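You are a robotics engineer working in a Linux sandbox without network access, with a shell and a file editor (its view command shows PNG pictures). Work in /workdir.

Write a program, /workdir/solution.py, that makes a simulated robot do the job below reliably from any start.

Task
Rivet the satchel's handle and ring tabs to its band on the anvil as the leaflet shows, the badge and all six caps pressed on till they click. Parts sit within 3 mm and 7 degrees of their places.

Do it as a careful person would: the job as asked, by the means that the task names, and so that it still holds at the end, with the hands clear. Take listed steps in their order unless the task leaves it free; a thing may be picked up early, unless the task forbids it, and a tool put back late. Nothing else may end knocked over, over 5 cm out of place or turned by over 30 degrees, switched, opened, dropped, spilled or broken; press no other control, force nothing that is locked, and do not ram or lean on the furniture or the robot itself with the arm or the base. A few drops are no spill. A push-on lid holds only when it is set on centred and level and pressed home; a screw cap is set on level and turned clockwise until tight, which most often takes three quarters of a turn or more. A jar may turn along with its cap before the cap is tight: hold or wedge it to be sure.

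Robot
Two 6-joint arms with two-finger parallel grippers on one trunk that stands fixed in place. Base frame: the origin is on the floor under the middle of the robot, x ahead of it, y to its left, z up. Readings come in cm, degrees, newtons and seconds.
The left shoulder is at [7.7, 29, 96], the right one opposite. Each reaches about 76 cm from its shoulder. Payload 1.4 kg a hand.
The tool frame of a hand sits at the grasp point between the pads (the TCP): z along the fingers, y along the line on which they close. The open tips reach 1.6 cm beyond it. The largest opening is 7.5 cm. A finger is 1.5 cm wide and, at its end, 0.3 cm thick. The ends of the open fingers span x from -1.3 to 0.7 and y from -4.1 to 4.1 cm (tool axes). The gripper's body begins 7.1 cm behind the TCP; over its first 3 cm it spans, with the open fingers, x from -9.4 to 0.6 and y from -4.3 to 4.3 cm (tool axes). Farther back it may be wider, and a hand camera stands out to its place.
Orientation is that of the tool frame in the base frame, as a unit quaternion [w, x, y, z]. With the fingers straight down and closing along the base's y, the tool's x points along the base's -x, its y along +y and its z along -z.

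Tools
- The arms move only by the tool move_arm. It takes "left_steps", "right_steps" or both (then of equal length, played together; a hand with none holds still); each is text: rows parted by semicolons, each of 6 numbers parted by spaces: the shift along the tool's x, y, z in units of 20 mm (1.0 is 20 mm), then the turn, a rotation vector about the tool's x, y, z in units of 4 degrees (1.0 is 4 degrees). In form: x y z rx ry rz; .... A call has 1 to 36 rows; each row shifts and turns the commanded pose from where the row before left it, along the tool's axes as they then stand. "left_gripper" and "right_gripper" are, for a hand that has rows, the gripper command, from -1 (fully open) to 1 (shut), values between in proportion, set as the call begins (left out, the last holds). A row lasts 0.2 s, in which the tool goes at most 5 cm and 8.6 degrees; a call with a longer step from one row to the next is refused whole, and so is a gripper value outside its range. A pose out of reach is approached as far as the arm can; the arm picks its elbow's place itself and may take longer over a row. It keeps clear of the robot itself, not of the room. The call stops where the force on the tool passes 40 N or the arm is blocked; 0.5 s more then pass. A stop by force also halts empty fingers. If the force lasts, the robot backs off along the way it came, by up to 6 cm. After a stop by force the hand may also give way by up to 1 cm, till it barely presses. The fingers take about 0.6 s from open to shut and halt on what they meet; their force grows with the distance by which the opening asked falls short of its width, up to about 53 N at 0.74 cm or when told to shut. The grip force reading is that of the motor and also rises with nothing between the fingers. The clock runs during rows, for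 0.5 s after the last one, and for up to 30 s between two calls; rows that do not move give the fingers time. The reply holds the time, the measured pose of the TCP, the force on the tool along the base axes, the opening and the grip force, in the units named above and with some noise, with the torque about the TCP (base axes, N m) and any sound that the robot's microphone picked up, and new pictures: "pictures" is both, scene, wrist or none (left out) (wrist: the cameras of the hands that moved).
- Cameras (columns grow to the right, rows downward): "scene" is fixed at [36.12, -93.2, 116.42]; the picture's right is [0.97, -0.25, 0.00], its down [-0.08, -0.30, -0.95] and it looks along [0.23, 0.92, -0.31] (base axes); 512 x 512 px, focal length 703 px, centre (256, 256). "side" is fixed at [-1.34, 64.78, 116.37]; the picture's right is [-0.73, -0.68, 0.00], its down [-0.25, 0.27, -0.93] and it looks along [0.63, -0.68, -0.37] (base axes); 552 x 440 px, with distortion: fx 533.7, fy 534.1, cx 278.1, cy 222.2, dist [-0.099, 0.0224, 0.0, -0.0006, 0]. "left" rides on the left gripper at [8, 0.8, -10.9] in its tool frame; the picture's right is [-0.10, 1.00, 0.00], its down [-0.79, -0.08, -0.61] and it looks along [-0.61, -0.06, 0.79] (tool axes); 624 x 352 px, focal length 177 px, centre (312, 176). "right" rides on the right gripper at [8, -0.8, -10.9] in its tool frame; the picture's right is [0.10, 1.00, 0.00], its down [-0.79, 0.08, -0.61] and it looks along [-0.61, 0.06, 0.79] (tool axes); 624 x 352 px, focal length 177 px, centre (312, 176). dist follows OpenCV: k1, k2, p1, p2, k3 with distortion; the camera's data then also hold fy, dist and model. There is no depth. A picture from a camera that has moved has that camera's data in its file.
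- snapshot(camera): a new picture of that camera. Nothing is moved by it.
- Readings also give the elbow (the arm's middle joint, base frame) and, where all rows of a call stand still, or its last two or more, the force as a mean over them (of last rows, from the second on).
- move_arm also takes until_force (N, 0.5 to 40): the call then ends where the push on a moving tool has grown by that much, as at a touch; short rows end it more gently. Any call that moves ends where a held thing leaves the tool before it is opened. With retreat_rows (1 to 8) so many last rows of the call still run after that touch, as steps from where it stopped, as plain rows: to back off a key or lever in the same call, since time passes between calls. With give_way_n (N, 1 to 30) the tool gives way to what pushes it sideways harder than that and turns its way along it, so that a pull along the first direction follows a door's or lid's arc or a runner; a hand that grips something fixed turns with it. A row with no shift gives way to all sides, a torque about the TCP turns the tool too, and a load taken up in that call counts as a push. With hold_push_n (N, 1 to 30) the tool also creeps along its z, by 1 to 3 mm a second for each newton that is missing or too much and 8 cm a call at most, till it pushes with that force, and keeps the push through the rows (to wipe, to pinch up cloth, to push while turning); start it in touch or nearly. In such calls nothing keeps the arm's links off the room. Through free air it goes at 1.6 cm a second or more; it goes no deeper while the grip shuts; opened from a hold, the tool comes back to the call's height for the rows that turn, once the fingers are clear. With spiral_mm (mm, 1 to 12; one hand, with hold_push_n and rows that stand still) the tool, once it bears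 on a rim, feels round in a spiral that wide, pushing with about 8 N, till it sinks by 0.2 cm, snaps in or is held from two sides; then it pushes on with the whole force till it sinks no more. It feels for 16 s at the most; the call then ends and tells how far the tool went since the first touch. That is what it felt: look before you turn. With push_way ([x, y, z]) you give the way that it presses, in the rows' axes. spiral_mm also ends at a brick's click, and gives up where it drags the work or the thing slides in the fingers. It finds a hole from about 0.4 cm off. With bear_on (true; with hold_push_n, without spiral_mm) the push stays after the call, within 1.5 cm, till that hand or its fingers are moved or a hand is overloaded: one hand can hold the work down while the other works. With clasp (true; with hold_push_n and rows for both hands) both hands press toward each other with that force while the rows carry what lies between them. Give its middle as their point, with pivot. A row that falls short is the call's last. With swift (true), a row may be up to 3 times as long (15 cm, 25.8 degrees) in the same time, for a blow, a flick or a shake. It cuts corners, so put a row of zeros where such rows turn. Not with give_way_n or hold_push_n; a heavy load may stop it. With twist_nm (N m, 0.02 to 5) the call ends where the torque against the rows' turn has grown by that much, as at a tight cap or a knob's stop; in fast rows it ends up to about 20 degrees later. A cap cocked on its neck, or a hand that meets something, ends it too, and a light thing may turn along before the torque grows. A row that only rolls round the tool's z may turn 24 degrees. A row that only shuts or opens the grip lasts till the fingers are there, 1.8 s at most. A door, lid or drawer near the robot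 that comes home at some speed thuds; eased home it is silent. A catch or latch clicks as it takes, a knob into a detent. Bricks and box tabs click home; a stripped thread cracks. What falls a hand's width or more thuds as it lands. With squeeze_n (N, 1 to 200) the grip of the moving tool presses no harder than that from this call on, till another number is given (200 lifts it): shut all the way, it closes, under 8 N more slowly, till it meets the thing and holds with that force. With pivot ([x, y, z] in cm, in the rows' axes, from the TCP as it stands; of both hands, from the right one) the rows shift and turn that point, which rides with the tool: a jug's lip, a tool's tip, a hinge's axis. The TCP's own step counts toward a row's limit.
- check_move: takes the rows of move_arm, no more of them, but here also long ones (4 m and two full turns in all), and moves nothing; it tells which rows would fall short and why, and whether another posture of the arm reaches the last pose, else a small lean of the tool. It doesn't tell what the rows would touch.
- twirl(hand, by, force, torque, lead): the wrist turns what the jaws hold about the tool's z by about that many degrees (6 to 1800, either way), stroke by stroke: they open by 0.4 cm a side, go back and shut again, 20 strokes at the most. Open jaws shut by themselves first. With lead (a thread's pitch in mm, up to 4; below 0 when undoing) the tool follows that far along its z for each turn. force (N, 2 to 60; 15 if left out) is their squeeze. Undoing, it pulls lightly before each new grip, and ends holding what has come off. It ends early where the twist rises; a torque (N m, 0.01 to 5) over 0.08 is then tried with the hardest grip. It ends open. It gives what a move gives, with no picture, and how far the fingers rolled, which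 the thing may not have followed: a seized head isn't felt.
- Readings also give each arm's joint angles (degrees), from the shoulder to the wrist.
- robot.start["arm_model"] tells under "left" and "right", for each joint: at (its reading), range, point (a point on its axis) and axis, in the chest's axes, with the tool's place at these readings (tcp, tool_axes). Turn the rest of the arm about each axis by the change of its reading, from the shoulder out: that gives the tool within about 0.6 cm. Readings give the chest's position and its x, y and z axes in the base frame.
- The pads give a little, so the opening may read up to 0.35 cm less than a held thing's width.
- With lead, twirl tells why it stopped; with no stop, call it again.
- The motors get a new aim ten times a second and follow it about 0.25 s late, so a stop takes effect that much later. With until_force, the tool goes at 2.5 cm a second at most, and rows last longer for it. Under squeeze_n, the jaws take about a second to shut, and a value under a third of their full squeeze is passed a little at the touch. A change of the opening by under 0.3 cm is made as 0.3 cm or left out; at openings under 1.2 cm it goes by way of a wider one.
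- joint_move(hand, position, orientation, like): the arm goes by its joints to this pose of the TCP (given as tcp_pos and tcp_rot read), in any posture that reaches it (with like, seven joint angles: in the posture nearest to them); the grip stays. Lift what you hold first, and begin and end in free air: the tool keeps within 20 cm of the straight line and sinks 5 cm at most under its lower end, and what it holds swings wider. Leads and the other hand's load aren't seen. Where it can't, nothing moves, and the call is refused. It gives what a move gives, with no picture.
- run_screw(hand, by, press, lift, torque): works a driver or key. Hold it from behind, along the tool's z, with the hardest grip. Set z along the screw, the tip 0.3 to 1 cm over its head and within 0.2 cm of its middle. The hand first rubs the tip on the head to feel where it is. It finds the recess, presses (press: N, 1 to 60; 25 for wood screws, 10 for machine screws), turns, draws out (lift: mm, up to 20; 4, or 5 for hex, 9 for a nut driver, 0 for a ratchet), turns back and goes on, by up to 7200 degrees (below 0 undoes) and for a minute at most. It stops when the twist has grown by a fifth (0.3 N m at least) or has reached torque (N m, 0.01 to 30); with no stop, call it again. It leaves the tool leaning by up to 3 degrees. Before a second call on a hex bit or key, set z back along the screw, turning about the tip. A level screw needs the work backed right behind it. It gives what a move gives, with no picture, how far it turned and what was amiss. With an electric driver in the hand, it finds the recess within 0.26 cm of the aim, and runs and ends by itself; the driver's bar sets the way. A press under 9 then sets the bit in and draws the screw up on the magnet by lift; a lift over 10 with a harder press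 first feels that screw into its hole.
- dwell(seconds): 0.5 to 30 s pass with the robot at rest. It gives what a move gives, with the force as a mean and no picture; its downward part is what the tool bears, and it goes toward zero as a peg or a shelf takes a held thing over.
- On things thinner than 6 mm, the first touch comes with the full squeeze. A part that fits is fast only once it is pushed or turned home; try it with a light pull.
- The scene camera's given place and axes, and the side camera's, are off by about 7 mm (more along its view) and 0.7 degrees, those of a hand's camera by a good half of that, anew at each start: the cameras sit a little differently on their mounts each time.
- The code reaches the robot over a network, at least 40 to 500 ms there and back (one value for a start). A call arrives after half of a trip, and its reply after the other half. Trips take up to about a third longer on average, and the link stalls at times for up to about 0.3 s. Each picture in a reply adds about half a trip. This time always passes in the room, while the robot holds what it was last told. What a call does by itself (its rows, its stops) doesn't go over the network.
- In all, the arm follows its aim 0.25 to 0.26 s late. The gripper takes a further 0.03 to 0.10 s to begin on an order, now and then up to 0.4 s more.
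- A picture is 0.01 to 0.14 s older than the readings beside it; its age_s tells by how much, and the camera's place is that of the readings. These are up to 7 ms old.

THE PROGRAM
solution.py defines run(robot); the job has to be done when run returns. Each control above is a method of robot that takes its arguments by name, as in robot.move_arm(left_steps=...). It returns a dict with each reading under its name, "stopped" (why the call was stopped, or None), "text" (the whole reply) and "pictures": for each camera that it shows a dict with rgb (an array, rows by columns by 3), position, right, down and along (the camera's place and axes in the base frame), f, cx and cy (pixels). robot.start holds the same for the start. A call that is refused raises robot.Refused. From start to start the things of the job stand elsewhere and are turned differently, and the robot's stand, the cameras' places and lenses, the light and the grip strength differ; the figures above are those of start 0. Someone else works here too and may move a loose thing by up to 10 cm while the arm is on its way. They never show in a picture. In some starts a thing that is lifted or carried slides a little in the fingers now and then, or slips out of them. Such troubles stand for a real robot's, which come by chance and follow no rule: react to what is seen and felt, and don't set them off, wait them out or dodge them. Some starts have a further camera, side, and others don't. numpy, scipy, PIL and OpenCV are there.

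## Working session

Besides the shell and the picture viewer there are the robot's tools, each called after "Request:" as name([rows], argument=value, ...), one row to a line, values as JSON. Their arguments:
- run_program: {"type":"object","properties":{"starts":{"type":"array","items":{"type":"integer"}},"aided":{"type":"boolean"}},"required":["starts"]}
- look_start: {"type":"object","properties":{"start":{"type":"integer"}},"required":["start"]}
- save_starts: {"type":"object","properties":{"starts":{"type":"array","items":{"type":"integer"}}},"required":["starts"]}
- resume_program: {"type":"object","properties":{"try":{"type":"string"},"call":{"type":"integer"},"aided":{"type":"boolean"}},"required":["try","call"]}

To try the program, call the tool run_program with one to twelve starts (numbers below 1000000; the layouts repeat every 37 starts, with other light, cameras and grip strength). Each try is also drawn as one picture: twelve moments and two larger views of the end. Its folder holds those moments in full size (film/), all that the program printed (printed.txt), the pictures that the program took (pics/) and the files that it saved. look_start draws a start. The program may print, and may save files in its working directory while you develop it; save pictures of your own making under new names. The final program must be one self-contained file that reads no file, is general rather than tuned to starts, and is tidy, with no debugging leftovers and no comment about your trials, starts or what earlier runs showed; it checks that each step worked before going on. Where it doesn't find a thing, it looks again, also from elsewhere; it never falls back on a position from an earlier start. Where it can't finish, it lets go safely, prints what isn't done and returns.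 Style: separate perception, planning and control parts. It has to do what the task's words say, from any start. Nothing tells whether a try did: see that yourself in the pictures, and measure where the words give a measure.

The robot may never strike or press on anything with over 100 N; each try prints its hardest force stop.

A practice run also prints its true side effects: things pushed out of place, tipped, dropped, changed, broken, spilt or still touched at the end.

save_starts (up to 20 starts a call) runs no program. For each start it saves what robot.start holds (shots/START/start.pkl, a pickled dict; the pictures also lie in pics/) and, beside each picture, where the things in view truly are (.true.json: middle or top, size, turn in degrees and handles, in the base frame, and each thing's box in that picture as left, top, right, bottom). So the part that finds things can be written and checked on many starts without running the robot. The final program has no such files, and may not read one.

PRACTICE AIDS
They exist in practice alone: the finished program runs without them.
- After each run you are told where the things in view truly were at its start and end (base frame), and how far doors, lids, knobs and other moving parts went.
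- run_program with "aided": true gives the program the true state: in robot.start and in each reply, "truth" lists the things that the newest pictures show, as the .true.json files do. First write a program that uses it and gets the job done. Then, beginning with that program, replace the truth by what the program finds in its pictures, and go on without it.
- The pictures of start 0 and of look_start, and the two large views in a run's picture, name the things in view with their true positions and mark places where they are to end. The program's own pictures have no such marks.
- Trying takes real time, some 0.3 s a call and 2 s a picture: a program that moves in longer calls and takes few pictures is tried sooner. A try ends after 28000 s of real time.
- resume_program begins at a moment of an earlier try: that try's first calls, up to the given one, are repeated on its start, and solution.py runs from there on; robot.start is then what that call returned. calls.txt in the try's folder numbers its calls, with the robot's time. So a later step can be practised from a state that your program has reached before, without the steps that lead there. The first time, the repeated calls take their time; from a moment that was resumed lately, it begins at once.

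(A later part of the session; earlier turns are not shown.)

```bash
cd /workdir && cat src/23_find.py
```

```text
def ramp(values, low, high):
    return np.clip((values - low) / (high - low), 0, 1)


# How much colours, given by their channels, look like a material, from 0 to 1.
MATERIALS = {
    "light": lambda c: ramp(c("grey"), 0, 1.1),
    "gold": lambda c: ramp(c("gold"), 0.08, 0.3),
    "brown": lambda c: ramp(c("gold"), -0.04, -0.15) * ramp(c("grey"), 0.75, 0.55) * ramp(c("red"), 0.03, 0.1),
    "orange": lambda c: ramp(c("red"), 0.16, 0.22) * ramp(c("grey"), 0.45, 0.65),
    "wood": lambda c: ramp(abs(c("red") - 0.13), 0.1, 0.04) * ramp(c("gold"), -0.15, -0.05),
    "green": lambda c: ramp(c("red"), 0.0, -0.12) * ramp(c("gold"), 0.05, 0.2),
    "grey": lambda c: ramp(abs(c("red")), 0.07, 0.03) * ramp(c("grey"), 0.5, 0.75),
}


class Plan:
    """Looks down on the table: the views are laid out on a level of the bench, in cells of a fixed size."""

    def __init__(self, views, bench, screens=(), cell=0.2, low=(-27, -38), high=(30, 54)):
        self.views, self.bench, self.screens, self.cell, self.mosaics = views, bench, screens, cell, {}
        self.grid = np.stack(np.meshgrid(*(np.arange(a, b, cell) for a, b in zip(low, high))), -1)

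    def mosaic(self, material, height):
        """How much each cell looks like the material. Near views count most, and those hardly in
        which a screen may hide the cell."""
        if (material, height) not in self.mosaics:
            points = apply(self.bench, np.dstack([self.grid, np.full(self.grid.shape[:2], height)]))
            total = weights = 0
            for view in self.views:
                pixels, trust = view.project(points), np.full_like(view.clear, 30)
                for body in self.screens:
                    for piece in body.shape.solids:
                        fill(trust, view.project(apply(body.pose, piece.corners)))
                weight = sample(view.clear * trust, pixels, cv2.INTER_NEAREST) * norm(points - view.camera[:3, 3]) ** -3.0
                total = total + weight * MATERIALS[material](functools.partial(channel, view.values("rgb", pixels)))
                weights = weights + weight
            self.mosaics[material, height] = (total / np.maximum(weights, 1e-9)).astype(np.float32)
        return self.mosaics[material, height]

    def is_ours(self, place):
        """Whether a small part at this place belongs to the job, and not to the one beside it."""
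        x, y, _ = apply(inverse(self.bench), place)
        return x > -23 and y < 33

    def peaks(self, material, height, least):
        """The places at this height that look more like the material than those round them, the best first."""
        likeness = cv2.GaussianBlur(self.mosaic(material, height), (0, 0), 0.8)
        tops = (likeness == cv2.dilate(likeness, np.ones((7, 7)))) & (likeness > least)
        cells = self.grid[tops][np.argsort(-likeness[tops])]
        return apply(self.bench, prism(cells, height))

    def kernel(self, yaw, inside, reach):
        """A patch turned by yaw that averages over the cells where inside(along, across) holds."""
        ticks = np.arange(-int(reach / self.cell), int(reach / self.cell) + 1) * self.cell
        turned = (ticks + 1j * ticks[:, None]) * np.exp(-1j * np.radians(yaw))
        patch = inside(turned.real, turned.imag).astype(np.float32)
        return patch / patch.sum()

    def search(self, shape, level, count, known, stands=()):
        """The best (score, pose) pairs for a shape on this level, beside the known bodies and over the stands."""
        terms, yaws, reach = PATTERNS[shape]
        best, best_yaws = -np.inf, 0
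        for yaw in yaws:
            scores = sum(weight * cv2.filter2D(self.mosaic(material, level + height), -1, self.kernel(yaw, inside, reach),
                                               borderType=cv2.BORDER_REPLICATE) for weight, material, height, inside in terms)
            best, best_yaws = np.maximum(best, scores), np.where(scores > best, yaw, best_yaws)
        taken = np.zeros(self.grid.shape[:2], np.uint8)
        for body in known:
            for piece in body.shape.solids:
                corners = apply(inverse(self.bench) @ body.pose, piece.corners)
                fill(taken, (corners[:, :2] - self.grid[0, 0]) / self.cell)
        best, found = best - cv2.dilate(taken, np.ones((9, 9))), []
        for stand in stands:
            best -= norm(self.grid - apply(inverse(self.bench), stand.place)[:2]) > stand.shape.radius
        for _ in range(count):
            cell = np.unravel_index(best.argmax(), best.shape)
            found.append((best[cell], self.bench @ pose((*self.grid[cell], level), best_yaws[cell] * Z)))
            best[norm(self.grid - self.grid[cell]) < 2.5] = -np.inf
        return found


def box(half_length, half_width, x=0.0, y=0.0):
    return lambda along, across: (abs(along - x) < half_length) & (abs(across - y) < half_width)


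def rim(inner, outer):
    return lambda along, across: box(*outer)(along, across) & ~box(*inner)(along, across)


def mirrored(inside):
    return lambda along, across: inside(abs(along), abs(across))


def round_posts(inner, outer):
    def inside(along, across):
        distance = np.hypot(abs(along[..., None] - POST_PLACES).min(-1), across)
        return (inner <= distance) & (distance < outer)
    return inside


# What each kind of thing looks like from above: its terms, each a weight, a material, a height
# and a region; the yaws at which it may stand; and how far the terms reach.
PATTERNS = {
    ANVIL: ([(1, "light", 2.6, box(13.5, 0.9)), (-2, "light", 0.8, rim((14.2, 1.3), (15, 2.9))),
             (1, "light", 0.8, rim((15.3, 3.3), (16.3, 4.3)))], np.arange(20, 161, 2), 17),
    BLOCK: ([(1, "wood", 1.2, box(5.8, 7.8)), (-1, "wood", 1.2, rim((6.3, 8.3), (8, 10)))], np.arange(0, 180, 3), 13),
    BAND: ([(1, "orange", 0.3, box(14, 1.8)), (-1, "orange", 0.3, rim((14.4, 2.2), (15.6, 3.2)))],
           np.arange(-90, 90, 2), 16),
    STRIP: ([(-1, "light", 0.15, round_posts(0, 0.25)), (1, "light", 0.15, round_posts(0.45, 1.0)),
             (0.4, "grey", 0.15, box(13, 1.2)), (-0.3, "grey", 0.15, mirrored(box(8, 0.3, 0, 1.9)))],
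            np.arange(-90, 90, 1.5), 14),
    HANDLE: ([(0.7, "brown", 0.3, mirrored(box(2.2, 1.0, 8.2))), (0.3, "brown", 4.6, box(2, 0.6)),
              (-0.7, "brown", 0.3, mirrored(lambda a, b: (a > 7) & rim((10.9, 1.5), (11.8, 2.4))(a, b)))],
             np.arange(0, 180, 3), 12.5),
    TAB: ([(0.6, "brown", 0.3, box(0.9, 0.9, 0.1)), (0.3, "gold", 2.7, box(0.2, 0.7, 1.6)),
           (0.3, "gold", 1.4, lambda a, b: box(0.2, 0.2, 1.6, 1.35)(a, abs(b))),
           (-0.6, "brown", 0.3, lambda a, b: (a < 0.8) & rim((1.2, 1.3), (1.8, 1.9))(a, b))], np.arange(0, 360, 10), 2.7),
    BADGE: ([(0.5, "green", 0.75, box(0.55, 0.25)), (0.5, "gold", 0.6, mirrored(box(0.3, 0.35, 1.4))),
             (-0.5, "gold", 0.6, rim((2.1, 1.1), (2.5, 1.7)))], np.arange(0, 180, 7.5), 3.1),
}


def refine(body, views, blockers=(), reaches=(3, 2, 1.5)):
    """Fits the body's pose to its outlines; returns the share of them that was found in place."""
    for reach in reaches:
        sightings = [trace(view, body, reach, blockers) for view in views]
        adjust(sightings, [body], tolerance=reach / 2.5)
    return match_of(sightings)


def refine_from(starts, body, views, blockers, spread, enough=0.75):
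    """Fits the body's pose from each of the starts until one matches well; keeps the best."""
    best = (-1, None)
    for start in starts:
        body.pose = start
        body.expect(spread)
        best = max(best, (refine(body, views, blockers, (4, 3, 2, 1.5, 1.5)), body.pose), key=lambda pair: pair[0])
        if best[0] > enough:
            break
    body.pose = best[1]
    return best[0]


def likely_poses(body, views, blockers, poses, axes, count=3):
    """Yields those of the poses, each shifted by up to 1.2 cm along two axes, that suit the views best."""
    shifts = np.array(list(itertools.product(np.arange(-12, 13) / 10, repeat=2))) @ axes
    scores, shown = np.zeros((2, len(poses), len(shifts)))
    for view in views:
        placed = outer_frame(view, body)
        inward = inverse(view.camera) @ placed @ inverse(body.pose)
        offsets = shifts @ inward[:3, :3].T
        for look, points, _, normals in outline_samples(view, body, blockers, spacing=2 + body.shape.radius / 4):
            steps = normals * np.maximum(0.06 * view.scale(apply(placed, points)), 1)[:, None]
            for k, each in enumerate(poses):
                pixels = view.pixels(apply(inward @ each, points) + offsets[:, None])
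                inside, outside = (view.values(look.channel, pixels + k * steps, look.stitched) for k in (-1, 1))
                clear = sample(view.clear, pixels, cv2.INTER_NEAREST)
                scores[k] += np.sum(np.sqrt(ramp(contrast(look, inside, outside), 0.02, 0.3)) * clear, 1)
                shown[k] += clear.sum(1)
    scores = scores / np.maximum(shown, 0.7 * shown.max() + 1) - 0.03 * norm(shifts)
    for _ in range(count):
        k, j = np.unravel_index(scores.argmax(), scores.shape)
        scores[max(k - 2, 0):k + 3, norm(shifts - shifts[j]) < 0.35] = -np.inf
        yield shifted(poses[k], shifts[j])


def refit(body, match_at, poses, axes, views, blockers, doubt):
    """Fits the body's pose from where it was, or from a likely pose if that matches better by
    more than the doubt; returns the match."""
    start = body.pose
    fits = [(match_at(start), body.pose)]
    if fits[0][0] < 1 - doubt:
        body.pose = start
        fits += [(match_at(each), body.pose) for each in list(likely_poses(body, views[:2], blockers, poses, axes))]
    match, body.pose = max(fits, key=lambda fit: fit[0] + doubt * (fit is fits[0]))
    body.fits = [round(float(f[0]), 2) for f in fits]  #D
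    return match


def refind(body, views, blockers):
    """Fits the pose of a standing part anew, also if it has been nudged; returns how well that matches."""
    spins = body.shape in ROUND and tilt_of(body.pose) % 140 < 40
    sweep = 0 if spins else min(50 / body.shape.radius, 20)

    def match_at(start):
        body.pose = start
        body.expect((0.15, 0.15, 0.1 if body.shape in ROUND else 0.02, 0, 0, sweep / 6))
        match = refine(body, views, blockers, (4, 3, 2, 1.5))
        return min(match, 0.2 + least_match([trace(view, body, 1.5, blockers) for view in views], body))

    poses = [nudged(body.pose, np.r_[0 * Z, turn * Z]) for turn in np.unique(np.linspace(-sweep, sweep, 15))]
    return refit(body, match_at, poses, np.array([X, Y]), views, blockers, 0.1)


PINCH = pose((0.1, 0, FINGER_END - 0.6))  # about where the pads hold a part


def track_shutting(body, view, blockers):
    """Fits the pose of a part that the fingers have just pushed into line, and that still stands."""
    if body.shape in ROUND:
        body.expect((0.1, 0.03, 0.06, 1, 2, 0))
    else:
        up = view.fingers[2, :3]
        ahead = unit(np.cross(Y, up))
        body.expect((0.1, 0.05, 0.01, 3 if body.shape in TALL else 0.3, 0.05, 1),
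                    frame(PINCH[:3, 3], ahead, np.cross(up, ahead), up))
    refine(body, [view], blockers, (6, 4, 3, 2, 1.5) if body.shape in TALL else (3, 2, 1.5))


def track(body, view, blockers):
    """Fits the pose of a held part, also if it has slid between the fingers."""
    def match_at(start):
        body.pose = start
        body.expect((0.1, 0.03, 0.06, 1, 2, 0) if body.shape in ROUND else
                    (0.04, 0.02, 0.02, 1.5 if body.shape in TALL else 0.3, 1.5, 0.3), None if body.shape in ROUND else PINCH)
        return refine(body, [view], blockers, (3, 2, 1.5))

    if body.shape in ROUND:
        start, match = body.pose, match_of([trace(view, body, 1.5, blockers)])
        body.fits = [round(float(match), 2), round(float(match_at(start)), 2)]  #D
        if match_at(start) < max(match + 0.3, 0.75):
            body.pose = start
        return
    turns = np.linspace(-1, 1, 21) * min(130 / body.shape.radius, 30)
    poses = [PINCH @ pose(turn=turn * Y) @ inverse(PINCH) @ body.pose for turn in turns]
    refit(body, match_at, poses, np.array([X, Z]), [view], blockers, 0.25)


def best_views(views, place, blockers, count, radius=0.55):
    """The views that show most of a small thing at this place, and largest."""
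    probes = place + radius * np.array([X, -X, Y, -Y, Z, 0 * Z])
    merits = [np.mean(view.shows(probes) & ~hidden(view, probes, blockers)) ** 3 * view.scale(place)
              if view.shows(place) else 0 for view in views]
    return [views[i] for i in np.argsort(merits)[::-1][:count] if merits[i] > 0.3 * max(merits)]


BORE_PROBES = np.array([prism(circle(0.42), 0), prism(circle(0.1), 0)])


def silhouette(view, body):
    """The pixels round a small body, and how much of each it covers."""
    middle = apply(body.pose, body.shape.middle)
    half = int(1.25 * view.scale(middle) * norm(view.rays(view.project(middle))) + 3)
    corner = np.round(view.project(middle)) - half
    drawn = np.zeros((8 * half, 8 * half), np.uint8)
    for piece in body.shape.solids:
        fill(drawn, (view.project(apply(body.pose, piece.corners)) - corner + 0.5) * 4 - 0.5, 255)
    drawn = cv2.resize(drawn.astype(np.float32) / 255, None, None, 0.25, 0.25, cv2.INTER_AREA)
    return np.dstack(np.meshgrid(*[np.arange(2 * half)] * 2)) + corner, cv2.GaussianBlur(drawn, (0, 0), 0.8)


def bore_shows(view, cap):
    """How well a view should show a cap's bore, from 0 to 1."""
    facing = -unit(view.camera[:3, 3] - cap.place) @ cap.pose[:3, 2]
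    return ramp(facing, 0.3, 0.55) * ramp(view.scale(cap.place), 6, 12) * view.shows(apply(cap.pose, BORE_PROBES)).all()


def bore_darkness(view, cap, shift):
    """How much darker than most of the rim round it a cap's bore is."""
    rim, bore = view.values("grey", view.project(apply(cap.pose, BORE_PROBES)) + shift)
    return 1 - bore.min() / max(np.percentile(rim, 20), 0.05)


def gold_match(body, views, play=0.25):
    """How well a gold body explains the gold round it, from about 1 down; each view may be off by the play."""
    misfit = total = 1e-6
    evidence = 0
    for view in views:
        pixels, drawn = silhouette(view, body)
        near, shift = cv2.dilate(drawn, np.ones((5, 5))) > 0.02, np.zeros(2)
        limit = play * view.scale(body.place)
        for step in (1, 1, 0):
            usable = sample(view.clear, pixels + shift) * near
            gold = ramp(view.values("gold", pixels + shift), 0.05, 0.43)
            seen, modelled = (np.tensordot(usable * each + 1e-9, pixels) / np.sum(usable * each + 1e-9)
                              for each in (gold, drawn))
            shift = np.clip(shift + step * (seen - modelled), -limit, limit)
        misfit, total = misfit + np.sum(usable * (gold - drawn) ** 2), total + np.sum(usable * drawn ** 2)
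        sharpness = body.shape is CAP and bore_shows(view, body)
        if sharpness:
            evidence += sharpness * np.clip(0.6 * (bore_darkness(view, body, shift) - 0.1 - 0.16 * sharpness), -0.08, 0.12)
    return 1 - misfit / total + np.clip(evidence, -0.15, 0.15)


# Each way that a post or cap can rest: the turn of its axis from upright, the height of its
# origin, and the point of its axis that looks like its middle.
RESTS = [(POST, 0, 0.0, 0.45), (POST, 106, 0.53, 0.5), (CAP, 0, 0.0, 0.45), (CAP, 90, 0.6, 0.45),
         (CAP, 180, 0.95, 0.45)]


def identify(place, level, views, blockers, rests=RESTS):
    """The post or cap, resting on this level, that best explains the gold at this place."""
    best = (-np.inf, None)
    for shape, tilt, height, middle in rests:
        options = []
        for yaw in np.arange(0, 360, 22.5) if tilt % 180 else [0]:
            guess = pose(turn=yaw * Z) @ pose(turn=tilt * Y)
            guess[:3, 3] = *(place - middle * guess[:3, 2])[:2], level + height
            options.append(Body(shape, guess, (1, 1, 0.03, 0, 0, 20 * (tilt % 180 > 0))))
        body = max(options, key=lambda option: gold_match(option, views))
        refine(body, views, blockers, (2, 1.5, 1.5))
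        best = max(best, (gold_match(body, views) - 0.015 * (tilt > 0), body), key=lambda pair: pair[0])
    return best


def reidentify(body, views, blockers):
    """What a post or cap turns out to be in these views, and how well that explains them."""
    level = apply(body.pose, body.shape.corners)[:, 2].min()
    return identify(triangulate(views, np.r_[apply(body.pose, 0.45 * Z)[:2], level + 0.45]), level, views, blockers)


def level_at(place, supports):
    """The height of the top of whatever lies under this place."""
    level = TABLE
    for body in supports:
        inward = inverse(body.pose)
        for piece in body.shape.solids:
            start, end = apply(inward, [(*place[:2], TABLE + 10), (*place[:2], TABLE)])
            level = max(level, TABLE + 10 * (1 - piece.crossed(start, end[None], 0)[0]))
    return TABLE + ANVIL_PLATE if abs(level - TABLE - 0.58) < 0.05 else level


def find_rivets(plan, supports, blockers, known):
    """The posts and caps that the plan shows besides the known ones; the surest first."""
    options = []
    for height in (0, 1.0, 2.1, 2.85):
        for place in plan.peaks("gold", height + 0.45, 0.22):
            levels = (level_at(place + step, supports) for step in 0.45 * np.array([0 * X, X, -X, Y, -Y]))
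            level = next((level for level in levels if abs(level - TABLE - height) < 0.45), None)
            place[2] = (level or 0) + 0.45
            if level is None or not plan.is_ours(place) or any(
                    body.shape.distance(apply(inverse(body.pose), [place])) < 0.35 for body in (*known, *blockers)):
                continue
            seeing = best_views(plan.views, place, blockers, 6)
            if len(seeing) > 1:
                place = triangulate(seeing, place)
                if np.percentile([view.values("gold", view.project(place)) for view in seeing], 30) > 0.14:
                    options.append(identify(place, level, seeing, blockers))
    found = []
    for score, body in sorted(options, key=lambda pair: -pair[0]):
        if score > 0.45 and all(norm((body.middle - other.middle)[:2]) > 0.95 for other in (*known, *found)):
            body.certainty = score
            found.append(body)
    print('rivets', [describe((b.certainty, b)) for b in found])  #D
    return found


def triangulate(views, place):
    """Moves a place on its level to the middle of the gold that the views show round it."""
    ticks = np.linspace(-0.8, 0.8, 17)
    around = np.dstack([*np.meshgrid(ticks, ticks), np.zeros((17, 17))]).reshape(-1, 3)
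    for _ in range(2):
        gold = np.mean([np.clip(view.values("gold", view.project(place + around)), 0, 0.4)
                        for view in views], 0)
        weight = np.maximum(gold - 0.5 * gold.max(), 0) + 1e-9
        place = place + weight @ around / weight.sum()
    return place
```

```bash
cd /workdir && cat src/30_plan.py; cat dev/harness.py dev/dbg.py
```

```text
# =============================================================================================
# Planning
# =============================================================================================

TIP_CORNERS = np.array([-0.52, 0.7])  # the x of the two corners of a finger's tip
ALL_ROUND = range(0, 360, 15)

# The places from which the right hand surveys the table, each with its yaw, tilt and lean; the
# left hand takes their mirror images.
TOUR = [((30, -20, 96), 20, 0, 0), ((40, -10, 92), 10, 0, 0), ((48, -13, 89), 20, 14, 0), ((42, -10, 87), 70, 5, 0),
        ((43, -28, 88), 75, 5, 0), ((36, -18, 90), 30, 0, 24), ((36, -16, 89), 20, 0, -24), ((38, -17, 88), -45, 0, 0),
        ((26, -12, 88), 0, -8, 0), ((28, -30, 88), -10, 0, 0)]
PARKED = ((24, -42, 98), -20, 0, 0)


def station(eye, place, yaw, tilt, lean):
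    """A pose that is given for the right hand, for this eye's hand."""
    side = eye.kinematics.sign
    return pointing(np.multiply(place, (1, side, 1)), yaw * side, tilt, lean * side)


class Slot:
    """The place of one part: along the anvil, above its top, and the slots on whose parts it is
    centred. The badge and the caps stand proud of their places until they are pressed."""

    def __init__(self, shape, along, height, yaws, anchors=()):
        self.shape, self.along, self.yaws, self.anchors = shape, along, yaws, anchors
        self.proud = {BADGE: 0.14, CAP: 0.15}.get(shape, 0)
        self.height = height + self.proud
        self.ends = np.outer((-1, 1), X) * {STRIP: 12.1, BAND: 12.1, HANDLE: 9.6, BADGE: 1.1}.get(shape, 0)
        self.part, self.done = None, False

    def __str__(self):
        return "the %s at %.1f cm from the anvil's middle" % (self.shape.name, self.along)

    def goals(self, scene):
        return [scene.on_anvil(self.along, self.height, yaw) for yaw in self.yaws]

    def home(self, scene, near):
        """The goal that is turned most like a given pose, centred on the anchors as they stand."""
        goal = max(self.goals(scene), key=lambda goal: goal[:3, 0] @ near[:3, 0])
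        if not self.anchors:
            return goal
        offsets = np.array([slot.part.place - scene.on_anvil(slot.along)[:3, 3] for slot in self.anchors])
        levers = np.array([slot.along - self.along for slot in self.anchors])
        turn = np.degrees(levers @ offsets @ scene.anvil.pose[:3, 1] / max(levers @ levers, 1))
        return nudged(goal, np.r_[offsets.mean(0)[:2], 0, 0, 0, turn])


def leaflet_steps():
    """The slots in the order of the leaflet; those of one list are checked together."""
    posts = [Slot(POST, along, -DIMPLE_DEPTH, ALL_ROUND) for along in POST_PLACES]
    on_band = STRIP_THICKNESS + BAND_THICKNESS
    band = Slot(BAND, 0, STRIP_THICKNESS, (0, 180), posts)
    singles = [Slot(STRIP, 0, 0, (0, 180), posts), band, Slot(BADGE, 0, on_band, (0, 180), [band]),
               Slot(TAB, POST_PLACES[5], on_band, [0], posts[5:]), Slot(TAB, POST_PLACES[0], on_band, [180], posts[:1]),
               Slot(HANDLE, 0, on_band, (0, 180), posts[1:5]),
               *(Slot(CAP, post.along, on_band + FOOT_THICKNESS, ALL_ROUND, [post]) for post in posts[::-1])]
    return [posts[:2:-1], posts[:3], *([slot] for slot in singles)]


class Grasp:
    """A pose of the fingers on a part, the width that they hold, and how far they open for it."""

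    def __init__(self, fingers, width, opening, cost=0.0):
        self.fingers, self.width, self.opening, self.cost = fingers, width, opening, cost
        self.point_in_part = apply(fingers, FINGER_END * Z)


def pinch(point, yaw, tilt, pad_x, pad_height=0.0, lean=0.0):
    """The pose of fingers that have this point of their pads at the given point."""
    return pointing(point, yaw, tilt, lean) @ pose((-pad_x, 0, pad_height - FINGER_END))


def corner_drop(pad_x, tilt):
    """How far the lowest corner of tilted fingertips is below this point of their ends."""
    return np.max((TIP_CORNERS - pad_x) * np.sin(np.radians(tilt)))


def pinch_down_to(level, along, yaw, tilt, lean=0.0, pad_x=None):
    """The pose of fingers whose lowest corner is on this level, beside the given x."""
    pad_x = np.interp(tilt, (-15, 5), (0.0, 0.35)) if pad_x is None else pad_x
    return pinch((along, 0, level + corner_drop(pad_x, tilt)), yaw, tilt, pad_x, 0, lean)


def tilt_cost(tilt):
    return ((tilt - 5) / 30) ** 2 + max(tilt - 45, -20 - tilt, 0) / 3


@functools.cache
def grasps_of(shape):
    """The ways to hold a part for putting it in its place."""
    tilts = np.r_[-34, -30:51:5, 53]
    if shape is POST:
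        return [Grasp(pinch_down_to(level, 0, yaw, tilt), 0.36, 1.8, cost + tilt_cost(tilt))
                for yaw in ALL_ROUND for tilt in tilts for level, cost in ((0.75, 0), (1.05, 5))]
    if shape is CAP:
        return ([Grasp(pinch_down_to(0.14, 0, yaw, tilt), 1.14, 2.3, tilt_cost(tilt))
                 for yaw in ALL_ROUND for tilt in tilts]
                + [Grasp(pinch_down_to(0.1, 0, yaw, tilt, 0, pad_x), 1.14, 1.9, 3 + tilt_cost(tilt))
                   for yaw in ALL_ROUND for tilt, pad_x in ((20, -0.4), (30, -0.15), (40, 0.05))])
    if shape in (STRIP, BAND):
        width = np.ptp(shape.corners[:, 1])
        return [Grasp(pinch_down_to(-0.45 - 0.03 * abs(lean), along, yaw, tilt, lean), width, width + 1.4,
                      tilt_cost(tilt) + (along / 5) ** 2 + abs(lean) / 2)
                for yaw in (0, 180) for tilt in tilts[4:-1] for along in np.arange(-11, 11.1) for lean in (0, -7, 7, -14, 14)]
    if shape is HANDLE:
        return [Grasp(pinch((0, 0, 4.46), yaw, tilt, 0, 0.9, lean), 1.72, 3.6, tilt_cost(tilt) + (lean / 20) ** 2)
                for yaw in (0, 180) for tilt in tilts for lean in np.arange(-60, 61, 7.5)]
    if shape is TAB:
        return ([Grasp(pinch((RING, 0, 1.7), yaw, tilt, 0.1), 0.34, 1.8, tilt_cost(tilt))
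                 for yaw in (-90, 90) for tilt in tilts]
                + [Grasp(pinch_down_to(0.45, RING, yaw, tilt), 3.0, 4.4, 1 + tilt_cost(tilt))
                   for yaw in (0, 180) for tilt in tilts])
    return [Grasp(pinch_down_to(0.08, 0, yaw, tilt), width, width + 1.4, cost + tilt_cost(tilt))
            for yaws, width, cost in (((0, 180), 1.76, 0), ((-90, 90), 3.92, 3)) for yaw in yaws for tilt in tilts]


def fallen_grasps(body, turns=(-90, 90)):
    """The ways to hold a fallen post or cap by its head; unless other turns are given, across the
    head, for turning it about its y axis."""
    middle = apply(body.pose, (0, 0, POST_HEAD / 2 if body.shape is POST else 0.42))
    rise = middle[2] - max(apply(body.pose, body.shape.corners)[:, 2].min(), TABLE) - 0.12
    grasps = []
    for turn, tilt in itertools.product(turns, range(-33, 52, 6)):
        pad_x = np.interp(tilt, (-27, 45), (0.05, 0.3))
        pad_height = (rise - corner_drop(pad_x, tilt)) / np.cos(np.radians(tilt))
        fingers = pinch(middle, heading(body.pose[:3, 1]) + turn, tilt, pad_x, pad_height)
        grasps.append(Grasp(inverse(body.pose) @ fingers, 1.12, 2.2, (wrap(turn, 90) / 15) ** 2))
    return grasps


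@functools.cache
def pushes_on(shape):
    """The ways to set the fingertips on the top of a part."""
    top = shape.corners[:, 2].max() * Z
    return [Grasp(pinch(top, yaw, tilt, np.interp(tilt, (4, 16), (0.1, 0.6))), 0.3, 0.3, (tilt / 10) ** 2)
            for yaw in ALL_ROUND for tilt in range(0, 49, 4)]


def clearance(shape, placed, obstacles):
    """The least gap between a shape at a pose and the obstacles, up to 1.5 cm."""
    edges = apply(placed, shape.edges)
    gap = 1.5
    for body in obstacles:
        near = edges[norm(edges - apply(body.pose, body.shape.middle)) < body.shape.radius + 1.5]
        if len(near):
            gap = min(gap, body.shape.distance(apply(inverse(body.pose), near)),
                      shape.distance(apply(inverse(placed) @ body.pose, body.shape.edges)))
    return gap


def clearance_above(shape, placed, obstacles):
    """As clearance, also on the way down to that pose."""
    return min(clearance(shape, shifted(placed, rise * Z), obstacles) for rise in (0, 1.3, 3))


class Transfer:
    """One carry of a part: the hand, its grasp, and the poses at which it takes and leaves the part."""

    def __init__(self, eye, grasp, start, goal, cost):
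        self.eye, self.grasp, self.start, self.goal, self.cost = eye, grasp, start, goal, cost


class Planner:
    """Chooses hands, grasps, stopovers and viewpoints that suit the arms and keep clear of things."""

    FRONT, BACK, LEFT = -20, 19, 34  # how far the table is free, in the frame of the bench

    def __init__(self, scene, eyes):
        self.scene, self.eyes = scene, eyes

    def strain(self, eye, fingers):
        """How awkward each of these poses is for the arm; infinite where it is out of reach."""
        kinematics, corners = eye.kinematics, gripper(2.0).outermost
        heights = fingers[..., 2, :3] @ corners.T + fingers[..., 2, 3:] - TABLE
        free = np.all(heights > np.interp(FINGER_END - corners[:, 2], (0, 6), (0.06, 0.45)), -1)
        fingers, costs = fingers[free], np.where(free, 0.0, np.inf)
        for rise in (0, 2.5):
            joints = kinematics.joints(shifted(fingers, rise * Z - eye.errors[16:])) - eye.errors[:6]
            room = kinematics.margins(joints) - [5, 5, 7, 4, 4, 4]
            tight = np.maximum(1 - room / [15, 15, 49, 15, 15, 15], 0) ** 2 @ [1, 1, 3.8, 1, 1, 1]
            folded = np.sum(np.maximum((joints[:, [0, 2]] - [60, 135]) / 12, 0) ** 2, -1)
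            gap = kinematics.trunk_gap(shifted(fingers, rise * Z))
            near_trunk = 4 * np.maximum(1 - gap / 4, 0) ** 2
            costs[free] += np.where((room.min(-1) > 0) & (gap > 0.5), tight + folded + near_trunk, np.inf)
        fingers = inverse(self.scene.bench) @ fingers
        x, y, z = np.moveaxis(fingers[:, :3, :3] @ corners.T + fingers[:, :3, 3:], 1, 0)
        costs[free] += 2 * np.maximum(x - self.BACK - 0.3 * z, 0).max(-1) + 0.2 * np.maximum(y - self.LEFT - z, 0).max(-1)
        return costs

    def strains(self, eye, places, holds, place_costs=0):
        """The strain of each hold on a part at each of these poses."""
        batches = np.array_split(np.reshape(places, (-1, 1, 4, 4)), len(places) * len(holds) // 5000 + 1)
        return np.vstack([self.strain(eye, batch @ holds) for batch in batches]) + np.reshape(place_costs, (-1, 1))

    def transfers(self, start, goals, grasps, obstacles, goal_costs=0):
        """Yields the ways to carry a part from start to one of the goals, about the best first."""
        crowdings = {}

        def crowding(fingers, opening):
            key = opening, fingers.round(2).tobytes()
            if key not in crowdings:
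                gap = clearance_above(gripper(round(opening, 1)), fingers, obstacles)
                crowdings[key] = 6 * max(1 - gap / 0.6, 0) ** 2 + 20 * (gap < 0.02) if gap > -0.15 else np.inf
            return crowdings[key]

        @functools.cache
        def blindness(eye, grasp):
            cameras = [shifted(start @ grasp.fingers @ inverse(eye.grip), rise * Z)[:3, 3] for rise in (1.2, 3)]
            spot = apply(start, [grasp.point_in_part])
            return sum(3 * any(body.shape.hides(body.pose, camera, spot, 0.3)[0] for body in obstacles
                               if body.shape in (HANDLE, TAB, ANVIL, BADGE, BAND, STRIP)) for camera in cameras)

        options = []
        holds = np.array([grasp.fingers for grasp in grasps])
        for eye in self.eyes:
            costs = self.strain(eye, start @ holds) + [grasp.cost for grasp in grasps]
            usable = np.flatnonzero(np.isfinite(costs))
            costs = costs[usable] + self.strains(eye, goals, holds[usable], goal_costs)
            options += [(costs[k, j], eye, grasps[usable[j]], goals[k]) for k, j in np.argwhere(np.isfinite(costs))]
        options.sort(key=lambda option: option[0])
        waiting = []
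        for cost, eye, grasp, goal in options:
            while waiting and waiting[-1].cost <= cost:
                yield waiting.pop()
            cost += crowding(start @ grasp.fingers, grasp.opening)
            if np.isfinite(cost):
                cost += crowding(goal @ grasp.fingers, grasp.width + 0.3) + blindness(eye, grasp)
            if np.isfinite(cost):
                waiting = sorted([*waiting, Transfer(eye, grasp, start, goal, cost)], key=lambda transfer: -transfer.cost)
        yield from reversed(waiting)

    def prospects(self, starts, goals, grasps, goal_costs=0):
        """The cost of the best transfer from each of the starts, leaving obstacles aside."""
        holds = np.array([grasp.fingers for grasp in grasps])
        return np.min([(self.strains(eye, starts, holds) + [grasp.cost for grasp in grasps]
                        + self.strains(eye, goals, holds, goal_costs).min(0, initial=np.inf)).min(1)
                       for eye in self.eyes], 0)

    def free_spots(self, body, count=6):
        """Places on the bare table in front of the anvil, apart from each other, with the most room round them."""
        spots = apply(self.scene.bench, [(-x, y, 0) for x in range(6, 17, 2) for y in range(-18, 19, 2)])
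        others = np.vstack([apply(other.pose, other.shape.edges) for other in self.scene.standing(body)])
        room = np.array([min(norm((others - spot)[:, :2]).min(), 6) for spot in spots]) - 0.01 * norm(spots - body.place)
        chosen = []
        for _ in range(count):
            chosen.append(spots[room.argmax()])
            room[norm(spots - chosen[-1]) < 7] = -np.inf
        return chosen

    def rests(self, body, tilts=(0,), drops=(0,)):
        """Poses in which a part can be let go, and their costs, which grow from tilt to tilt: on the
        bare table or, for the long flat parts, across the block, where their ends can be taken again."""
        poses, costs = [], []
        blocks = [other for other in self.scene.fixtures if other.shape is BLOCK and body.shape in (STRIP, BAND)]
        others = self.scene.standing(body, *blocks)
        flats = ([block.pose @ pose((0, y, BLOCK_TOP), yaw * Z)
                  for block in blocks for y in (0, -4, 4) for yaw in (0, -15, 15, 180, 165, 195)]
                 or [pose(spot, yaw * Z) for spot in self.free_spots(body) for yaw in ALL_ROUND])
        for flat in flats:
            front = apply(inverse(self.scene.bench) @ flat, body.shape.corners)[:, 0].min()
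            gap = clearance(body.shape, flat, others)
            if gap > 0.15 if blocks else gap > 1.0 and front > self.FRONT:
                for tilt, drop in itertools.product(tilts, drops):
                    turn = pose(turn=tilt * Y)
                    poses.append(flat @ shifted(turn, (drop - apply(turn, body.shape.corners)[:, 2].min()) * Z))
                    costs.append(0.5 * tilts.index(tilt) ** 2 + 3 * drop)
        return poses, costs

    def deliveries(self, body, goals):
        """Yields the ways to carry an upright part straight to one of the goals."""
        return self.transfers(body.pose, goals, grasps_of(body.shape), self.scene.standing(body))

    def stopovers(self, body, goals):
        """Yields the ways to carry a part to a place from which it gets to one of the goals more easily."""
        rests, _ = self.rests(body)
        grasps = grasps_of(body.shape)
        return self.transfers(body.pose, rests, grasps, self.scene.standing(body), self.prospects(rests, goals, grasps))

    def returns(self, body, start, grasps):
        """Yields the ways to put a part back where it came from, or else on the bare table."""
        rests, costs = self.rests(body)
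        return self.transfers(start, [body.berth, *rests], grasps, self.scene.standing(body), [-3, *costs])

    def rightings(self, body, detour_cost):
        """Yields the ways to turn a fallen post or cap onto its base or, if it stands on its top,
        onto its side, and the ways to lay it where that is done more easily."""
        tilt, obstacles = tilt_of(body.pose), self.scene.standing(body)
        rests, costs = self.rests(body, (90, 96, 99, 102) if tilt > 140 else (0, 12, 24, 34), (0.05, 0.25, 0.6))
        spins = [Body(body.shape, body.pose @ pose(turn=spin * Z)) for spin in (range(0, 180, 15) if tilt > 170 else [0])]
        options = [self.transfers(spun.pose, rests, fallen_grasps(spun), obstacles, costs) for spun in spins]
        layings, _ = self.rests(body, [tilt], [0.05])
        grasps = fallen_grasps(body, range(0, 360, 18) if body.shape is CAP else (-90, 90, -70, 70, -110, 110))
        detours = self.prospects(layings, rests, fallen_grasps(body), costs) + detour_cost
        return heapq.merge(*options, self.transfers(body.pose, layings, grasps, obstacles, detours), key=lambda t: t.cost)

    def in_the_way(self):
        """The loose parts that the band would cover or touch on the anvil."""
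        inward = inverse(self.scene.anvil.pose)
        return [body for body in self.scene.loose if body.shape in (CAP, TAB)
                and np.all(abs(apply(inward @ body.pose, body.shape.edges))[:, :2] < (15.5, 3.0), 1).any()]

    def sweep_places(self):
        """Places from whose near views the whole table round the anvil is seen."""
        return [apply(self.scene.bench, (x, y, 0)) for x, y in (
            (-12, 22), (10, 22), (10, 8), (-12, 8), (-12, -8), (10, -8), (10, -24), (-12, -24))]

    def lookout(self, place):
        """The point over a place at which to look so that the hand keeps above whatever may be there."""
        height = 1.5 if self.scene.count(HANDLE) else 5.5
        return np.r_[place[:2], max(TABLE + height, level_at(place, self.scene.supports()) + 0.5)]

    def view_poses(self, eye, place, apart_from, along, extra_cost):
        """Yields poses from which a camera sees a place closely, from other sides than the given
        views, and rather along this direction."""
        stances = list(itertools.product(ALL_ROUND, range(-20, 51, 10), (1.5, 3.5, 6), (0, 4)))
        poses = np.array([pose(place, yaw * Z) @ pointing((beyond, 0, 4.6 - 0.02 * tilt + rise), 0, tilt)
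                          for yaw, tilt, beyond, rise in stances])
        cameras = poses @ inverse(eye.grip)
        sights = place - cameras[:, :3, 3]
        costs = extra_cost + self.strain(eye, poses) + (norm(sights) / 9) ** 2 + 4 * unit(sights)[:, 2] ** 2
        costs += [0.3 * max(-tilt, tilt - 40, 0) for _, tilt, _, _ in stances] - 20 * unit(sights) @ along
        costs[dot(unit(sights), cameras[:, :3, 2]) < 0.82] = np.inf
        for view in apart_from:
            costs += 8 * np.maximum(unit(sights * [1, 1, 0]) @ unit((place - view.camera[:3, 3]) * [1, 1, 0]), 0) ** 2
        obstacles = self.scene.standing()
        for k in np.argsort(costs):
            if np.isfinite(costs[k]) and clearance_above(LOOKING_HAND, poses[k], obstacles) > 1.2:
                yield costs[k], eye, poses[k]

# ---- dev harness ----
import pickle as _pk, os as _os, time as _time, traceback as _tb, glob as _glob
np.set_printoptions(precision=2,suppress=True,linewidth=200)
LIMIT=1100
class Recorder:
    def __init__(s, robot, n0=0):
        s.r = robot; s.start = robot.start; s.Refused = robot.Refused; s.n=n0
    def __getattr__(s, name):
        if name.startswith('__'): raise AttributeError(name)
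        f = getattr(s.r, name)
        def call(**k):
            s.n+=1
            if s.n==LIMIT: raise RuntimeError('call limit')
            o = f(**k)
            with open('log.txt','a') as g: _b.print('##',s.n,name,{a:b for a,b in k.items() if 'steps' not in a},'\n'+o['text'],file=g)
            for l in o['text'].split('\n'):
                if l.startswith('heard'): print('    HEARD',l,'call',s.n)
            return o
        return call
def _shapes(): return {k:v for k,v in globals().items() if isinstance(v,Shape) and k.isupper()}
class _P(_pk.Pickler):
    def persistent_id(s,o):
        if isinstance(o,Shape):
            for k,v in _shapes().items():
                if v is o: return ('shape',k)
        if isinstance(o,type) and globals().get(o.__name__) is o and o.__module__==Eye.__module__: return ('class',o.__name__)
        if isinstance(o,Recorder): return ('robot',)
        if isinstance(o,np.ndarray) and o.shape[:2]==(352,624):
            if o.dtype!=np.uint8: return ('none',)
            return ('png',id(o),cv2.imencode('.png',o)[1].tobytes())
        if isinstance(o,np.ndarray) and o.size>300000: return ('none',)
def dump(obj,f): _P(open(f,'wb')).dump(obj)
def load(f,robot=None):
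    class U(_pk.Unpickler):
        def persistent_load(s,p):
            if p[0] in('shape','class'): return globals()[p[1]]
            if p[0]=='png': return cv2.imdecode(np.frombuffer(p[2],np.uint8),-1)
            return robot if p[0]=='robot' else None
    return U(open(f,'rb')).load()

def resume(robot,f):
    robot=Recorder(robot); S=load('/workdir/runs/'+f,robot); robot.n=S['n']; return robot,S
def reaching(arm,place,tilt,roll=0): return pointing(place,heading(np.asarray(place)-arm.kinematics.base),tilt)@pose(turn=roll*Z)
def tips(F,x=0.0,h=0.0): return F@pose((-x,0,-(FINGER_END-h)))
def said(a): return [l for l in a.reply['text'].split('\n') if not l.startswith(('left','right','chest','time','stops so')) or 'reach' in l]
import builtins as _b
def dprint(*a,**k):
    with open('dev.txt','a') as f: _b.print(*a,file=f,**k)

def keep(view,hands):
    VV[:]=[view]; _os.makedirs('v',exist_ok=True)
    dump(dict(v=view,sc=hands.scene,held=hands.held,truth=hands.arm.reply.get('truth')),'v/%04d.pkl'%hands.arm.robot.n)
cv2.setNumThreads(1)
print=dprint; VV=[]
T0=_time.time()
_TN={'post':'rivet post','cap':'rivet cap','strip':'stiffening strip','band':'leather band','handle':'leather handle','ring tab':'ring tab','badge':'oval badge'}
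def _truth(a,b,near):
    L=[t for t in a.reply.get('truth',[]) if t['name']==_TN[b.shape.name]]
    return min(L,key=lambda t:norm(np.array(t['centre'])-near)) if L else None
def TR(a,b):
    P=b.pose if b.holder is None else a.fingers@b.pose; t=_truth(a,b,P[:3,3])
    return t and 'T %s y%d t%d'%(t['centre'],t['yaw'],t['tilt'])
def terr(a,b,v):
    P=outer_frame(v,b); m=apply(P,b.shape.middle); t=_truth(a,b,m)
    return t and 'T-est %s t%d/%d'%(np.array(t['centre'])-m,t['tilt'],tilt_of(P))
def describe(p): return '%s %s t%d %.2f'%(p[1].shape.name,p[1].place.round(1),tilt_of(p[1].pose),p[0])
def plan_text(b,t):
    G=t.start@t.grasp.fingers; E=t.goal@t.grasp.fingers
    return '%s %s->%s %s cost %.1f tilt %.0f->%.0f az %.0f->%.0f at %s'%(b.shape.name,b.place.round(1),t.goal[:3,3].round(1),t.eye.hand,t.cost,angle_between(G[:3,2],-Z),angle_between(E[:3,2],-Z),wrap(heading(G[:3,1])-90),wrap(heading(E[:3,1])-90),t.grasp.point_in_part.round(1))
def stock(job):
    print('STOCK',*['%s(%.1f,%.1f,%.1f%s)'%(b.shape.name,*b.place,' t%d'%tilt_of(b.pose) if tilt_of(b.pose)>5 else '') for b in job.scene.loose])
```

```bash
cd /workdir; ls runs | tail -20; ls tmp dev; cat tmp/z1.py; cat dev/off.py
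```

```text
042_start8
042_start9
043_start0
043_start21
043_start8
044_start31
045_start10
045_start13
045_start15
045_start3
045_start6
045_start9
046_start37
046_start39
046_start42
046_start45
046_start48
046_start62
046_start65
046_start68
dev:
asm.py
base.py
cal.py
closeups.py
dbg.py
dims.py
explore.py
harness.py
hop.py
kin.py
lint.py
mont.py
off.py
old_job.py
old_parts.py
rect.py
sfm.py
sub.py
sum.py
survey1.py
trunk.py
util.py
x1.py
x2.py
x3.py
x4.py
x5.py
x6.py
x7.py
x8.py
xlib.py

tmp:
C.pkl
D.pkl
D0.pkl
F.pkl
H.pkl
HH.pkl
R.pkl
a.png
a1.py
a2.py
a3.py
a4.py
a5.py
a6.py
a7.py
a8.py
a9.py
an.py
b.png
b1.py
b2.py
b3.py
drift.py
e1.py
e2.py
e3.py
e4.py
e5.py
ed1.py
ed2.py
ed3.py
ed4.py
ed5.py
ex
ex.py
ex2.py
ex3.py
ex4.py
ex5.py
fd.py
ff.py
g1.py
h1.py
h2.py
h3.py
h4.py
kick.py
lay.py
lay.txt
lay2.py
lg.py
lg2.py
m0.png
m1.png
m1.py
m2.png
m3.png
mk.py
mk2.py
mkH.py
o1
o1.txt
o2
o2.txt
p1.py
p2.py
p3.py
p4.py
plan.py
pre.sh
ps.py
r1.py
res.py
rng.py
rt.py
rt2.py
s1.py
sc0.pkl
sc1.pkl
sc14.pkl
sc17.pkl
sc2.pkl
sc22.pkl
sc28.pkl
sc3.pkl
sc35.pkl
sc4.pkl
sc5.pkl
sc8.pkl
sl.py
src_ctx10a
src_ctx11a
src_ctx12a
src_ctx4
src_ctx5a
src_ctx6a
src_ctx7a
src_ctx8a
src_ctx9a
sum.py
t.py
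t1.py
t2.py
t3.py
t4.py
t5.py
t6.py
t7.py
t8.py
t9.py
trunk.pkl
v.py
z1.py
exec(open('/workdir/dev/off.py').read())
# zoom on a place on the anvil: RUN along half n...
ims=[]; al=float(sys.argv[2]); h=int(sys.argv[3])
for n in map(int,sys.argv[4:]):
    S=load('/workdir/runs/%s/v/%04d.pkl'%(sys.argv[1],n)); v=S['v']; sc=S['sc']
    c=np.clip(v.project(sc.on_anvil(al,.6)[:3,3]),h,[624-h,352-h]); s=max(1,300//(2*h))
    ims.append(label(draw(v,[],s=s,box=(c[0]-h,c[1]-h,c[0]+h,c[1]+h)),n))
out(tile(ims,4))
import sys; sys.path.insert(0,'/workdir/dev')
from util import *
for f in sorted(glob.glob('/workdir/src/*.py')): exec(compile(open(f).read(),f,'exec'))
def getviews(run):
    L=loadlog(run); st=L[0][2]; eyes={h:Eye(h,st) for h in('left','right')}
    V=[View(eyes[h],o) for n,k,o in L[1:] for h in o.get('pictures',{}) if h in eyes]
    return L,eyes,V
def truth(k):
    T={}
    for f in glob.glob('/workdir/shots/%d/pics/*.true.json'%(k%37)):
        for t in json.load(open(f))['things']: T[(t['name'],tuple(t['centre']))]=t
    return list(T.values())
def rect(v,T,ea,eb,res,ch=None):
    A,B=np.meshgrid(np.arange(ea[0],ea[1],res)+res/2,np.arange(eb[1],eb[0],-res)-res/2)
    uv=v.project(apply(T,np.dstack([A,B,0*A])))
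    return sample(v.raw if ch is None else channel(v.raw/v.white,ch),uv,cv2.INTER_CUBIC),sample(v.clear,uv,cv2.INTER_NEAREST)
S9=[0,1,2,3,4,5,8,14,17,22,28,35]
def draw(v,bodies,s=3,box=None,blockers=(),found=True,reach=2):
    im=zoom(v.raw,s).copy(); U=[]
    for b in bodies:
        for look,P,uv,n in outline_samples(v,b,blockers):
            U.append(uv)
            for p in uv: cv2.circle(im,tuple(((p+.5)*s-.5).round().astype(int)),0 if s<6 else 1,(255,0,0),-1)
    if box is not None:
        if np.isscalar(box):
            c=np.vstack(U).mean(0) if U else v.project(outer_frame(v,bodies[0])[:3,3]); c=np.clip(c,box,[624-box,352-box]); box=(c[0]-box,c[1]-box,c[0]+box,c[1]+box)
        x0,y0,x1,y1=[int(a)*s for a in box]; im=im[y0:y1,x0:x1]
    return im
def calib(V):
    eyes=list({v.eye:0 for v in V})
    marks,S=calibrate_on_spots(V); A=Body(ANVIL,Plan(V,.25,(22,-36),(72,42)).search(*PATTERNS[ANVIL])[0][1],(1,1,.0,0,0,2))
    for r in (4,3): adjust([trace(v,A,r) for v in V],[A],tolerance=r/2)
    for r in (3,2,1.5,1.5):
        T=[trace(v,A,r,noise=1) for v in V]; adjust(S+T,[A]+marks,V,eyes,tolerance=r/3)
    return A,marks,S,T
def facing(v,o,ext,res,ch=None):
    d=unit(o-v.camera[:3,3]); a=unit(np.cross(d,Z)); b=np.cross(a,d)
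    return rect(v,frame(o,a,b,-d),(-ext,ext),(-ext,ext),res,ch)[0]
def nearest(V,p,k):
    return sorted([v for v in V if v.shows(p+np.array([[1,1,0],[-1,-1,0],[1,-1,1],[-1,1,1]])*.7).all()],key=lambda v:-v.scale(p))[:k]
def loadC(k):
    C=pickle.load(open('/workdir/tmp/C.pkl','rb'))[k]; L,eyes,V=getviews('/workdir/runs/010_start%d'%k)
    for h in eyes: eyes[h].errors=C['errors'][h]; eyes[h].grip=C['grip'][h]
    for v,s in zip(V,C['slack']): v.slack=s; v.update()
    return eyes,V,Body(ANVIL,C['anvil'],(1,1,0,0,0,2))
def tr(k,name): return [t for t in truth(k) if name in t['name']]
def blend(V,F,ea,eb,res,power=6,top=None):
    A,B=np.meshgrid(np.arange(ea[0],ea[1],res)+res/2,np.arange(eb[1],eb[0],-res)-res/2); P=apply(F,np.dstack([A,B,0*A])); tot=wt=0
    for v in V:
        uv=v.project(P); d=v.camera[:3,3]-P; w=sample(cv2.erode(v.clear,np.ones((5,5))),uv,cv2.INTER_NEAREST)*(v.scale(P)/10*np.clip(unit(d)@F[:3,2],0,1))**power*(((P-v.camera[:3,3])@v.camera[:3,2])>2)
        tot=tot+w[...,None]*sample(v.raw,uv,cv2.INTER_CUBIC)/v.white; wt=wt+w
    return tot/np.maximum(wt,1e-12)[...,None]
def ticks(im,ea,eb,res):
    im=np.ascontiguousarray(im)
    for a in range(int(np.ceil(ea[0])),int(ea[1])+1):
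        x=int((a-ea[0])/res); cv2.line(im,(x,0),(x,6 if a%5 else 14),(255,255,0))
    for b in range(int(np.ceil(eb[0])),int(eb[1])+1):
        y=int((eb[1]-b)/res); cv2.line(im,(0,y),(6 if b else 14,y),(255,255,0))
    return im
SHAPES={s.name:s for s in (ANVIL,STRIP,BAND,RACK,HANDLE,TAB,BADGE,STAND,POST,CAP,BLOCK)}
def loadB(k):
    eyes,V,A=loadC(k); C=pickle.load(open('/workdir/tmp/C.pkl','rb'))[k]
    return eyes,V,[Body(SHAPES[n],p,s) for n,p,s in C['bodies']]
def infront(v,b,sc=5): return b.shape.radius>5 or (v.shows(b.place) and v.scale(b.place)>sc and (b.place-v.camera[:3,3])@v.camera[:3,2]>3)
exec(open('/workdir/dev/harness.py').read())
print=_b.print
exec(open('/workdir/dev/dbg.py').read())
print=_b.print
```

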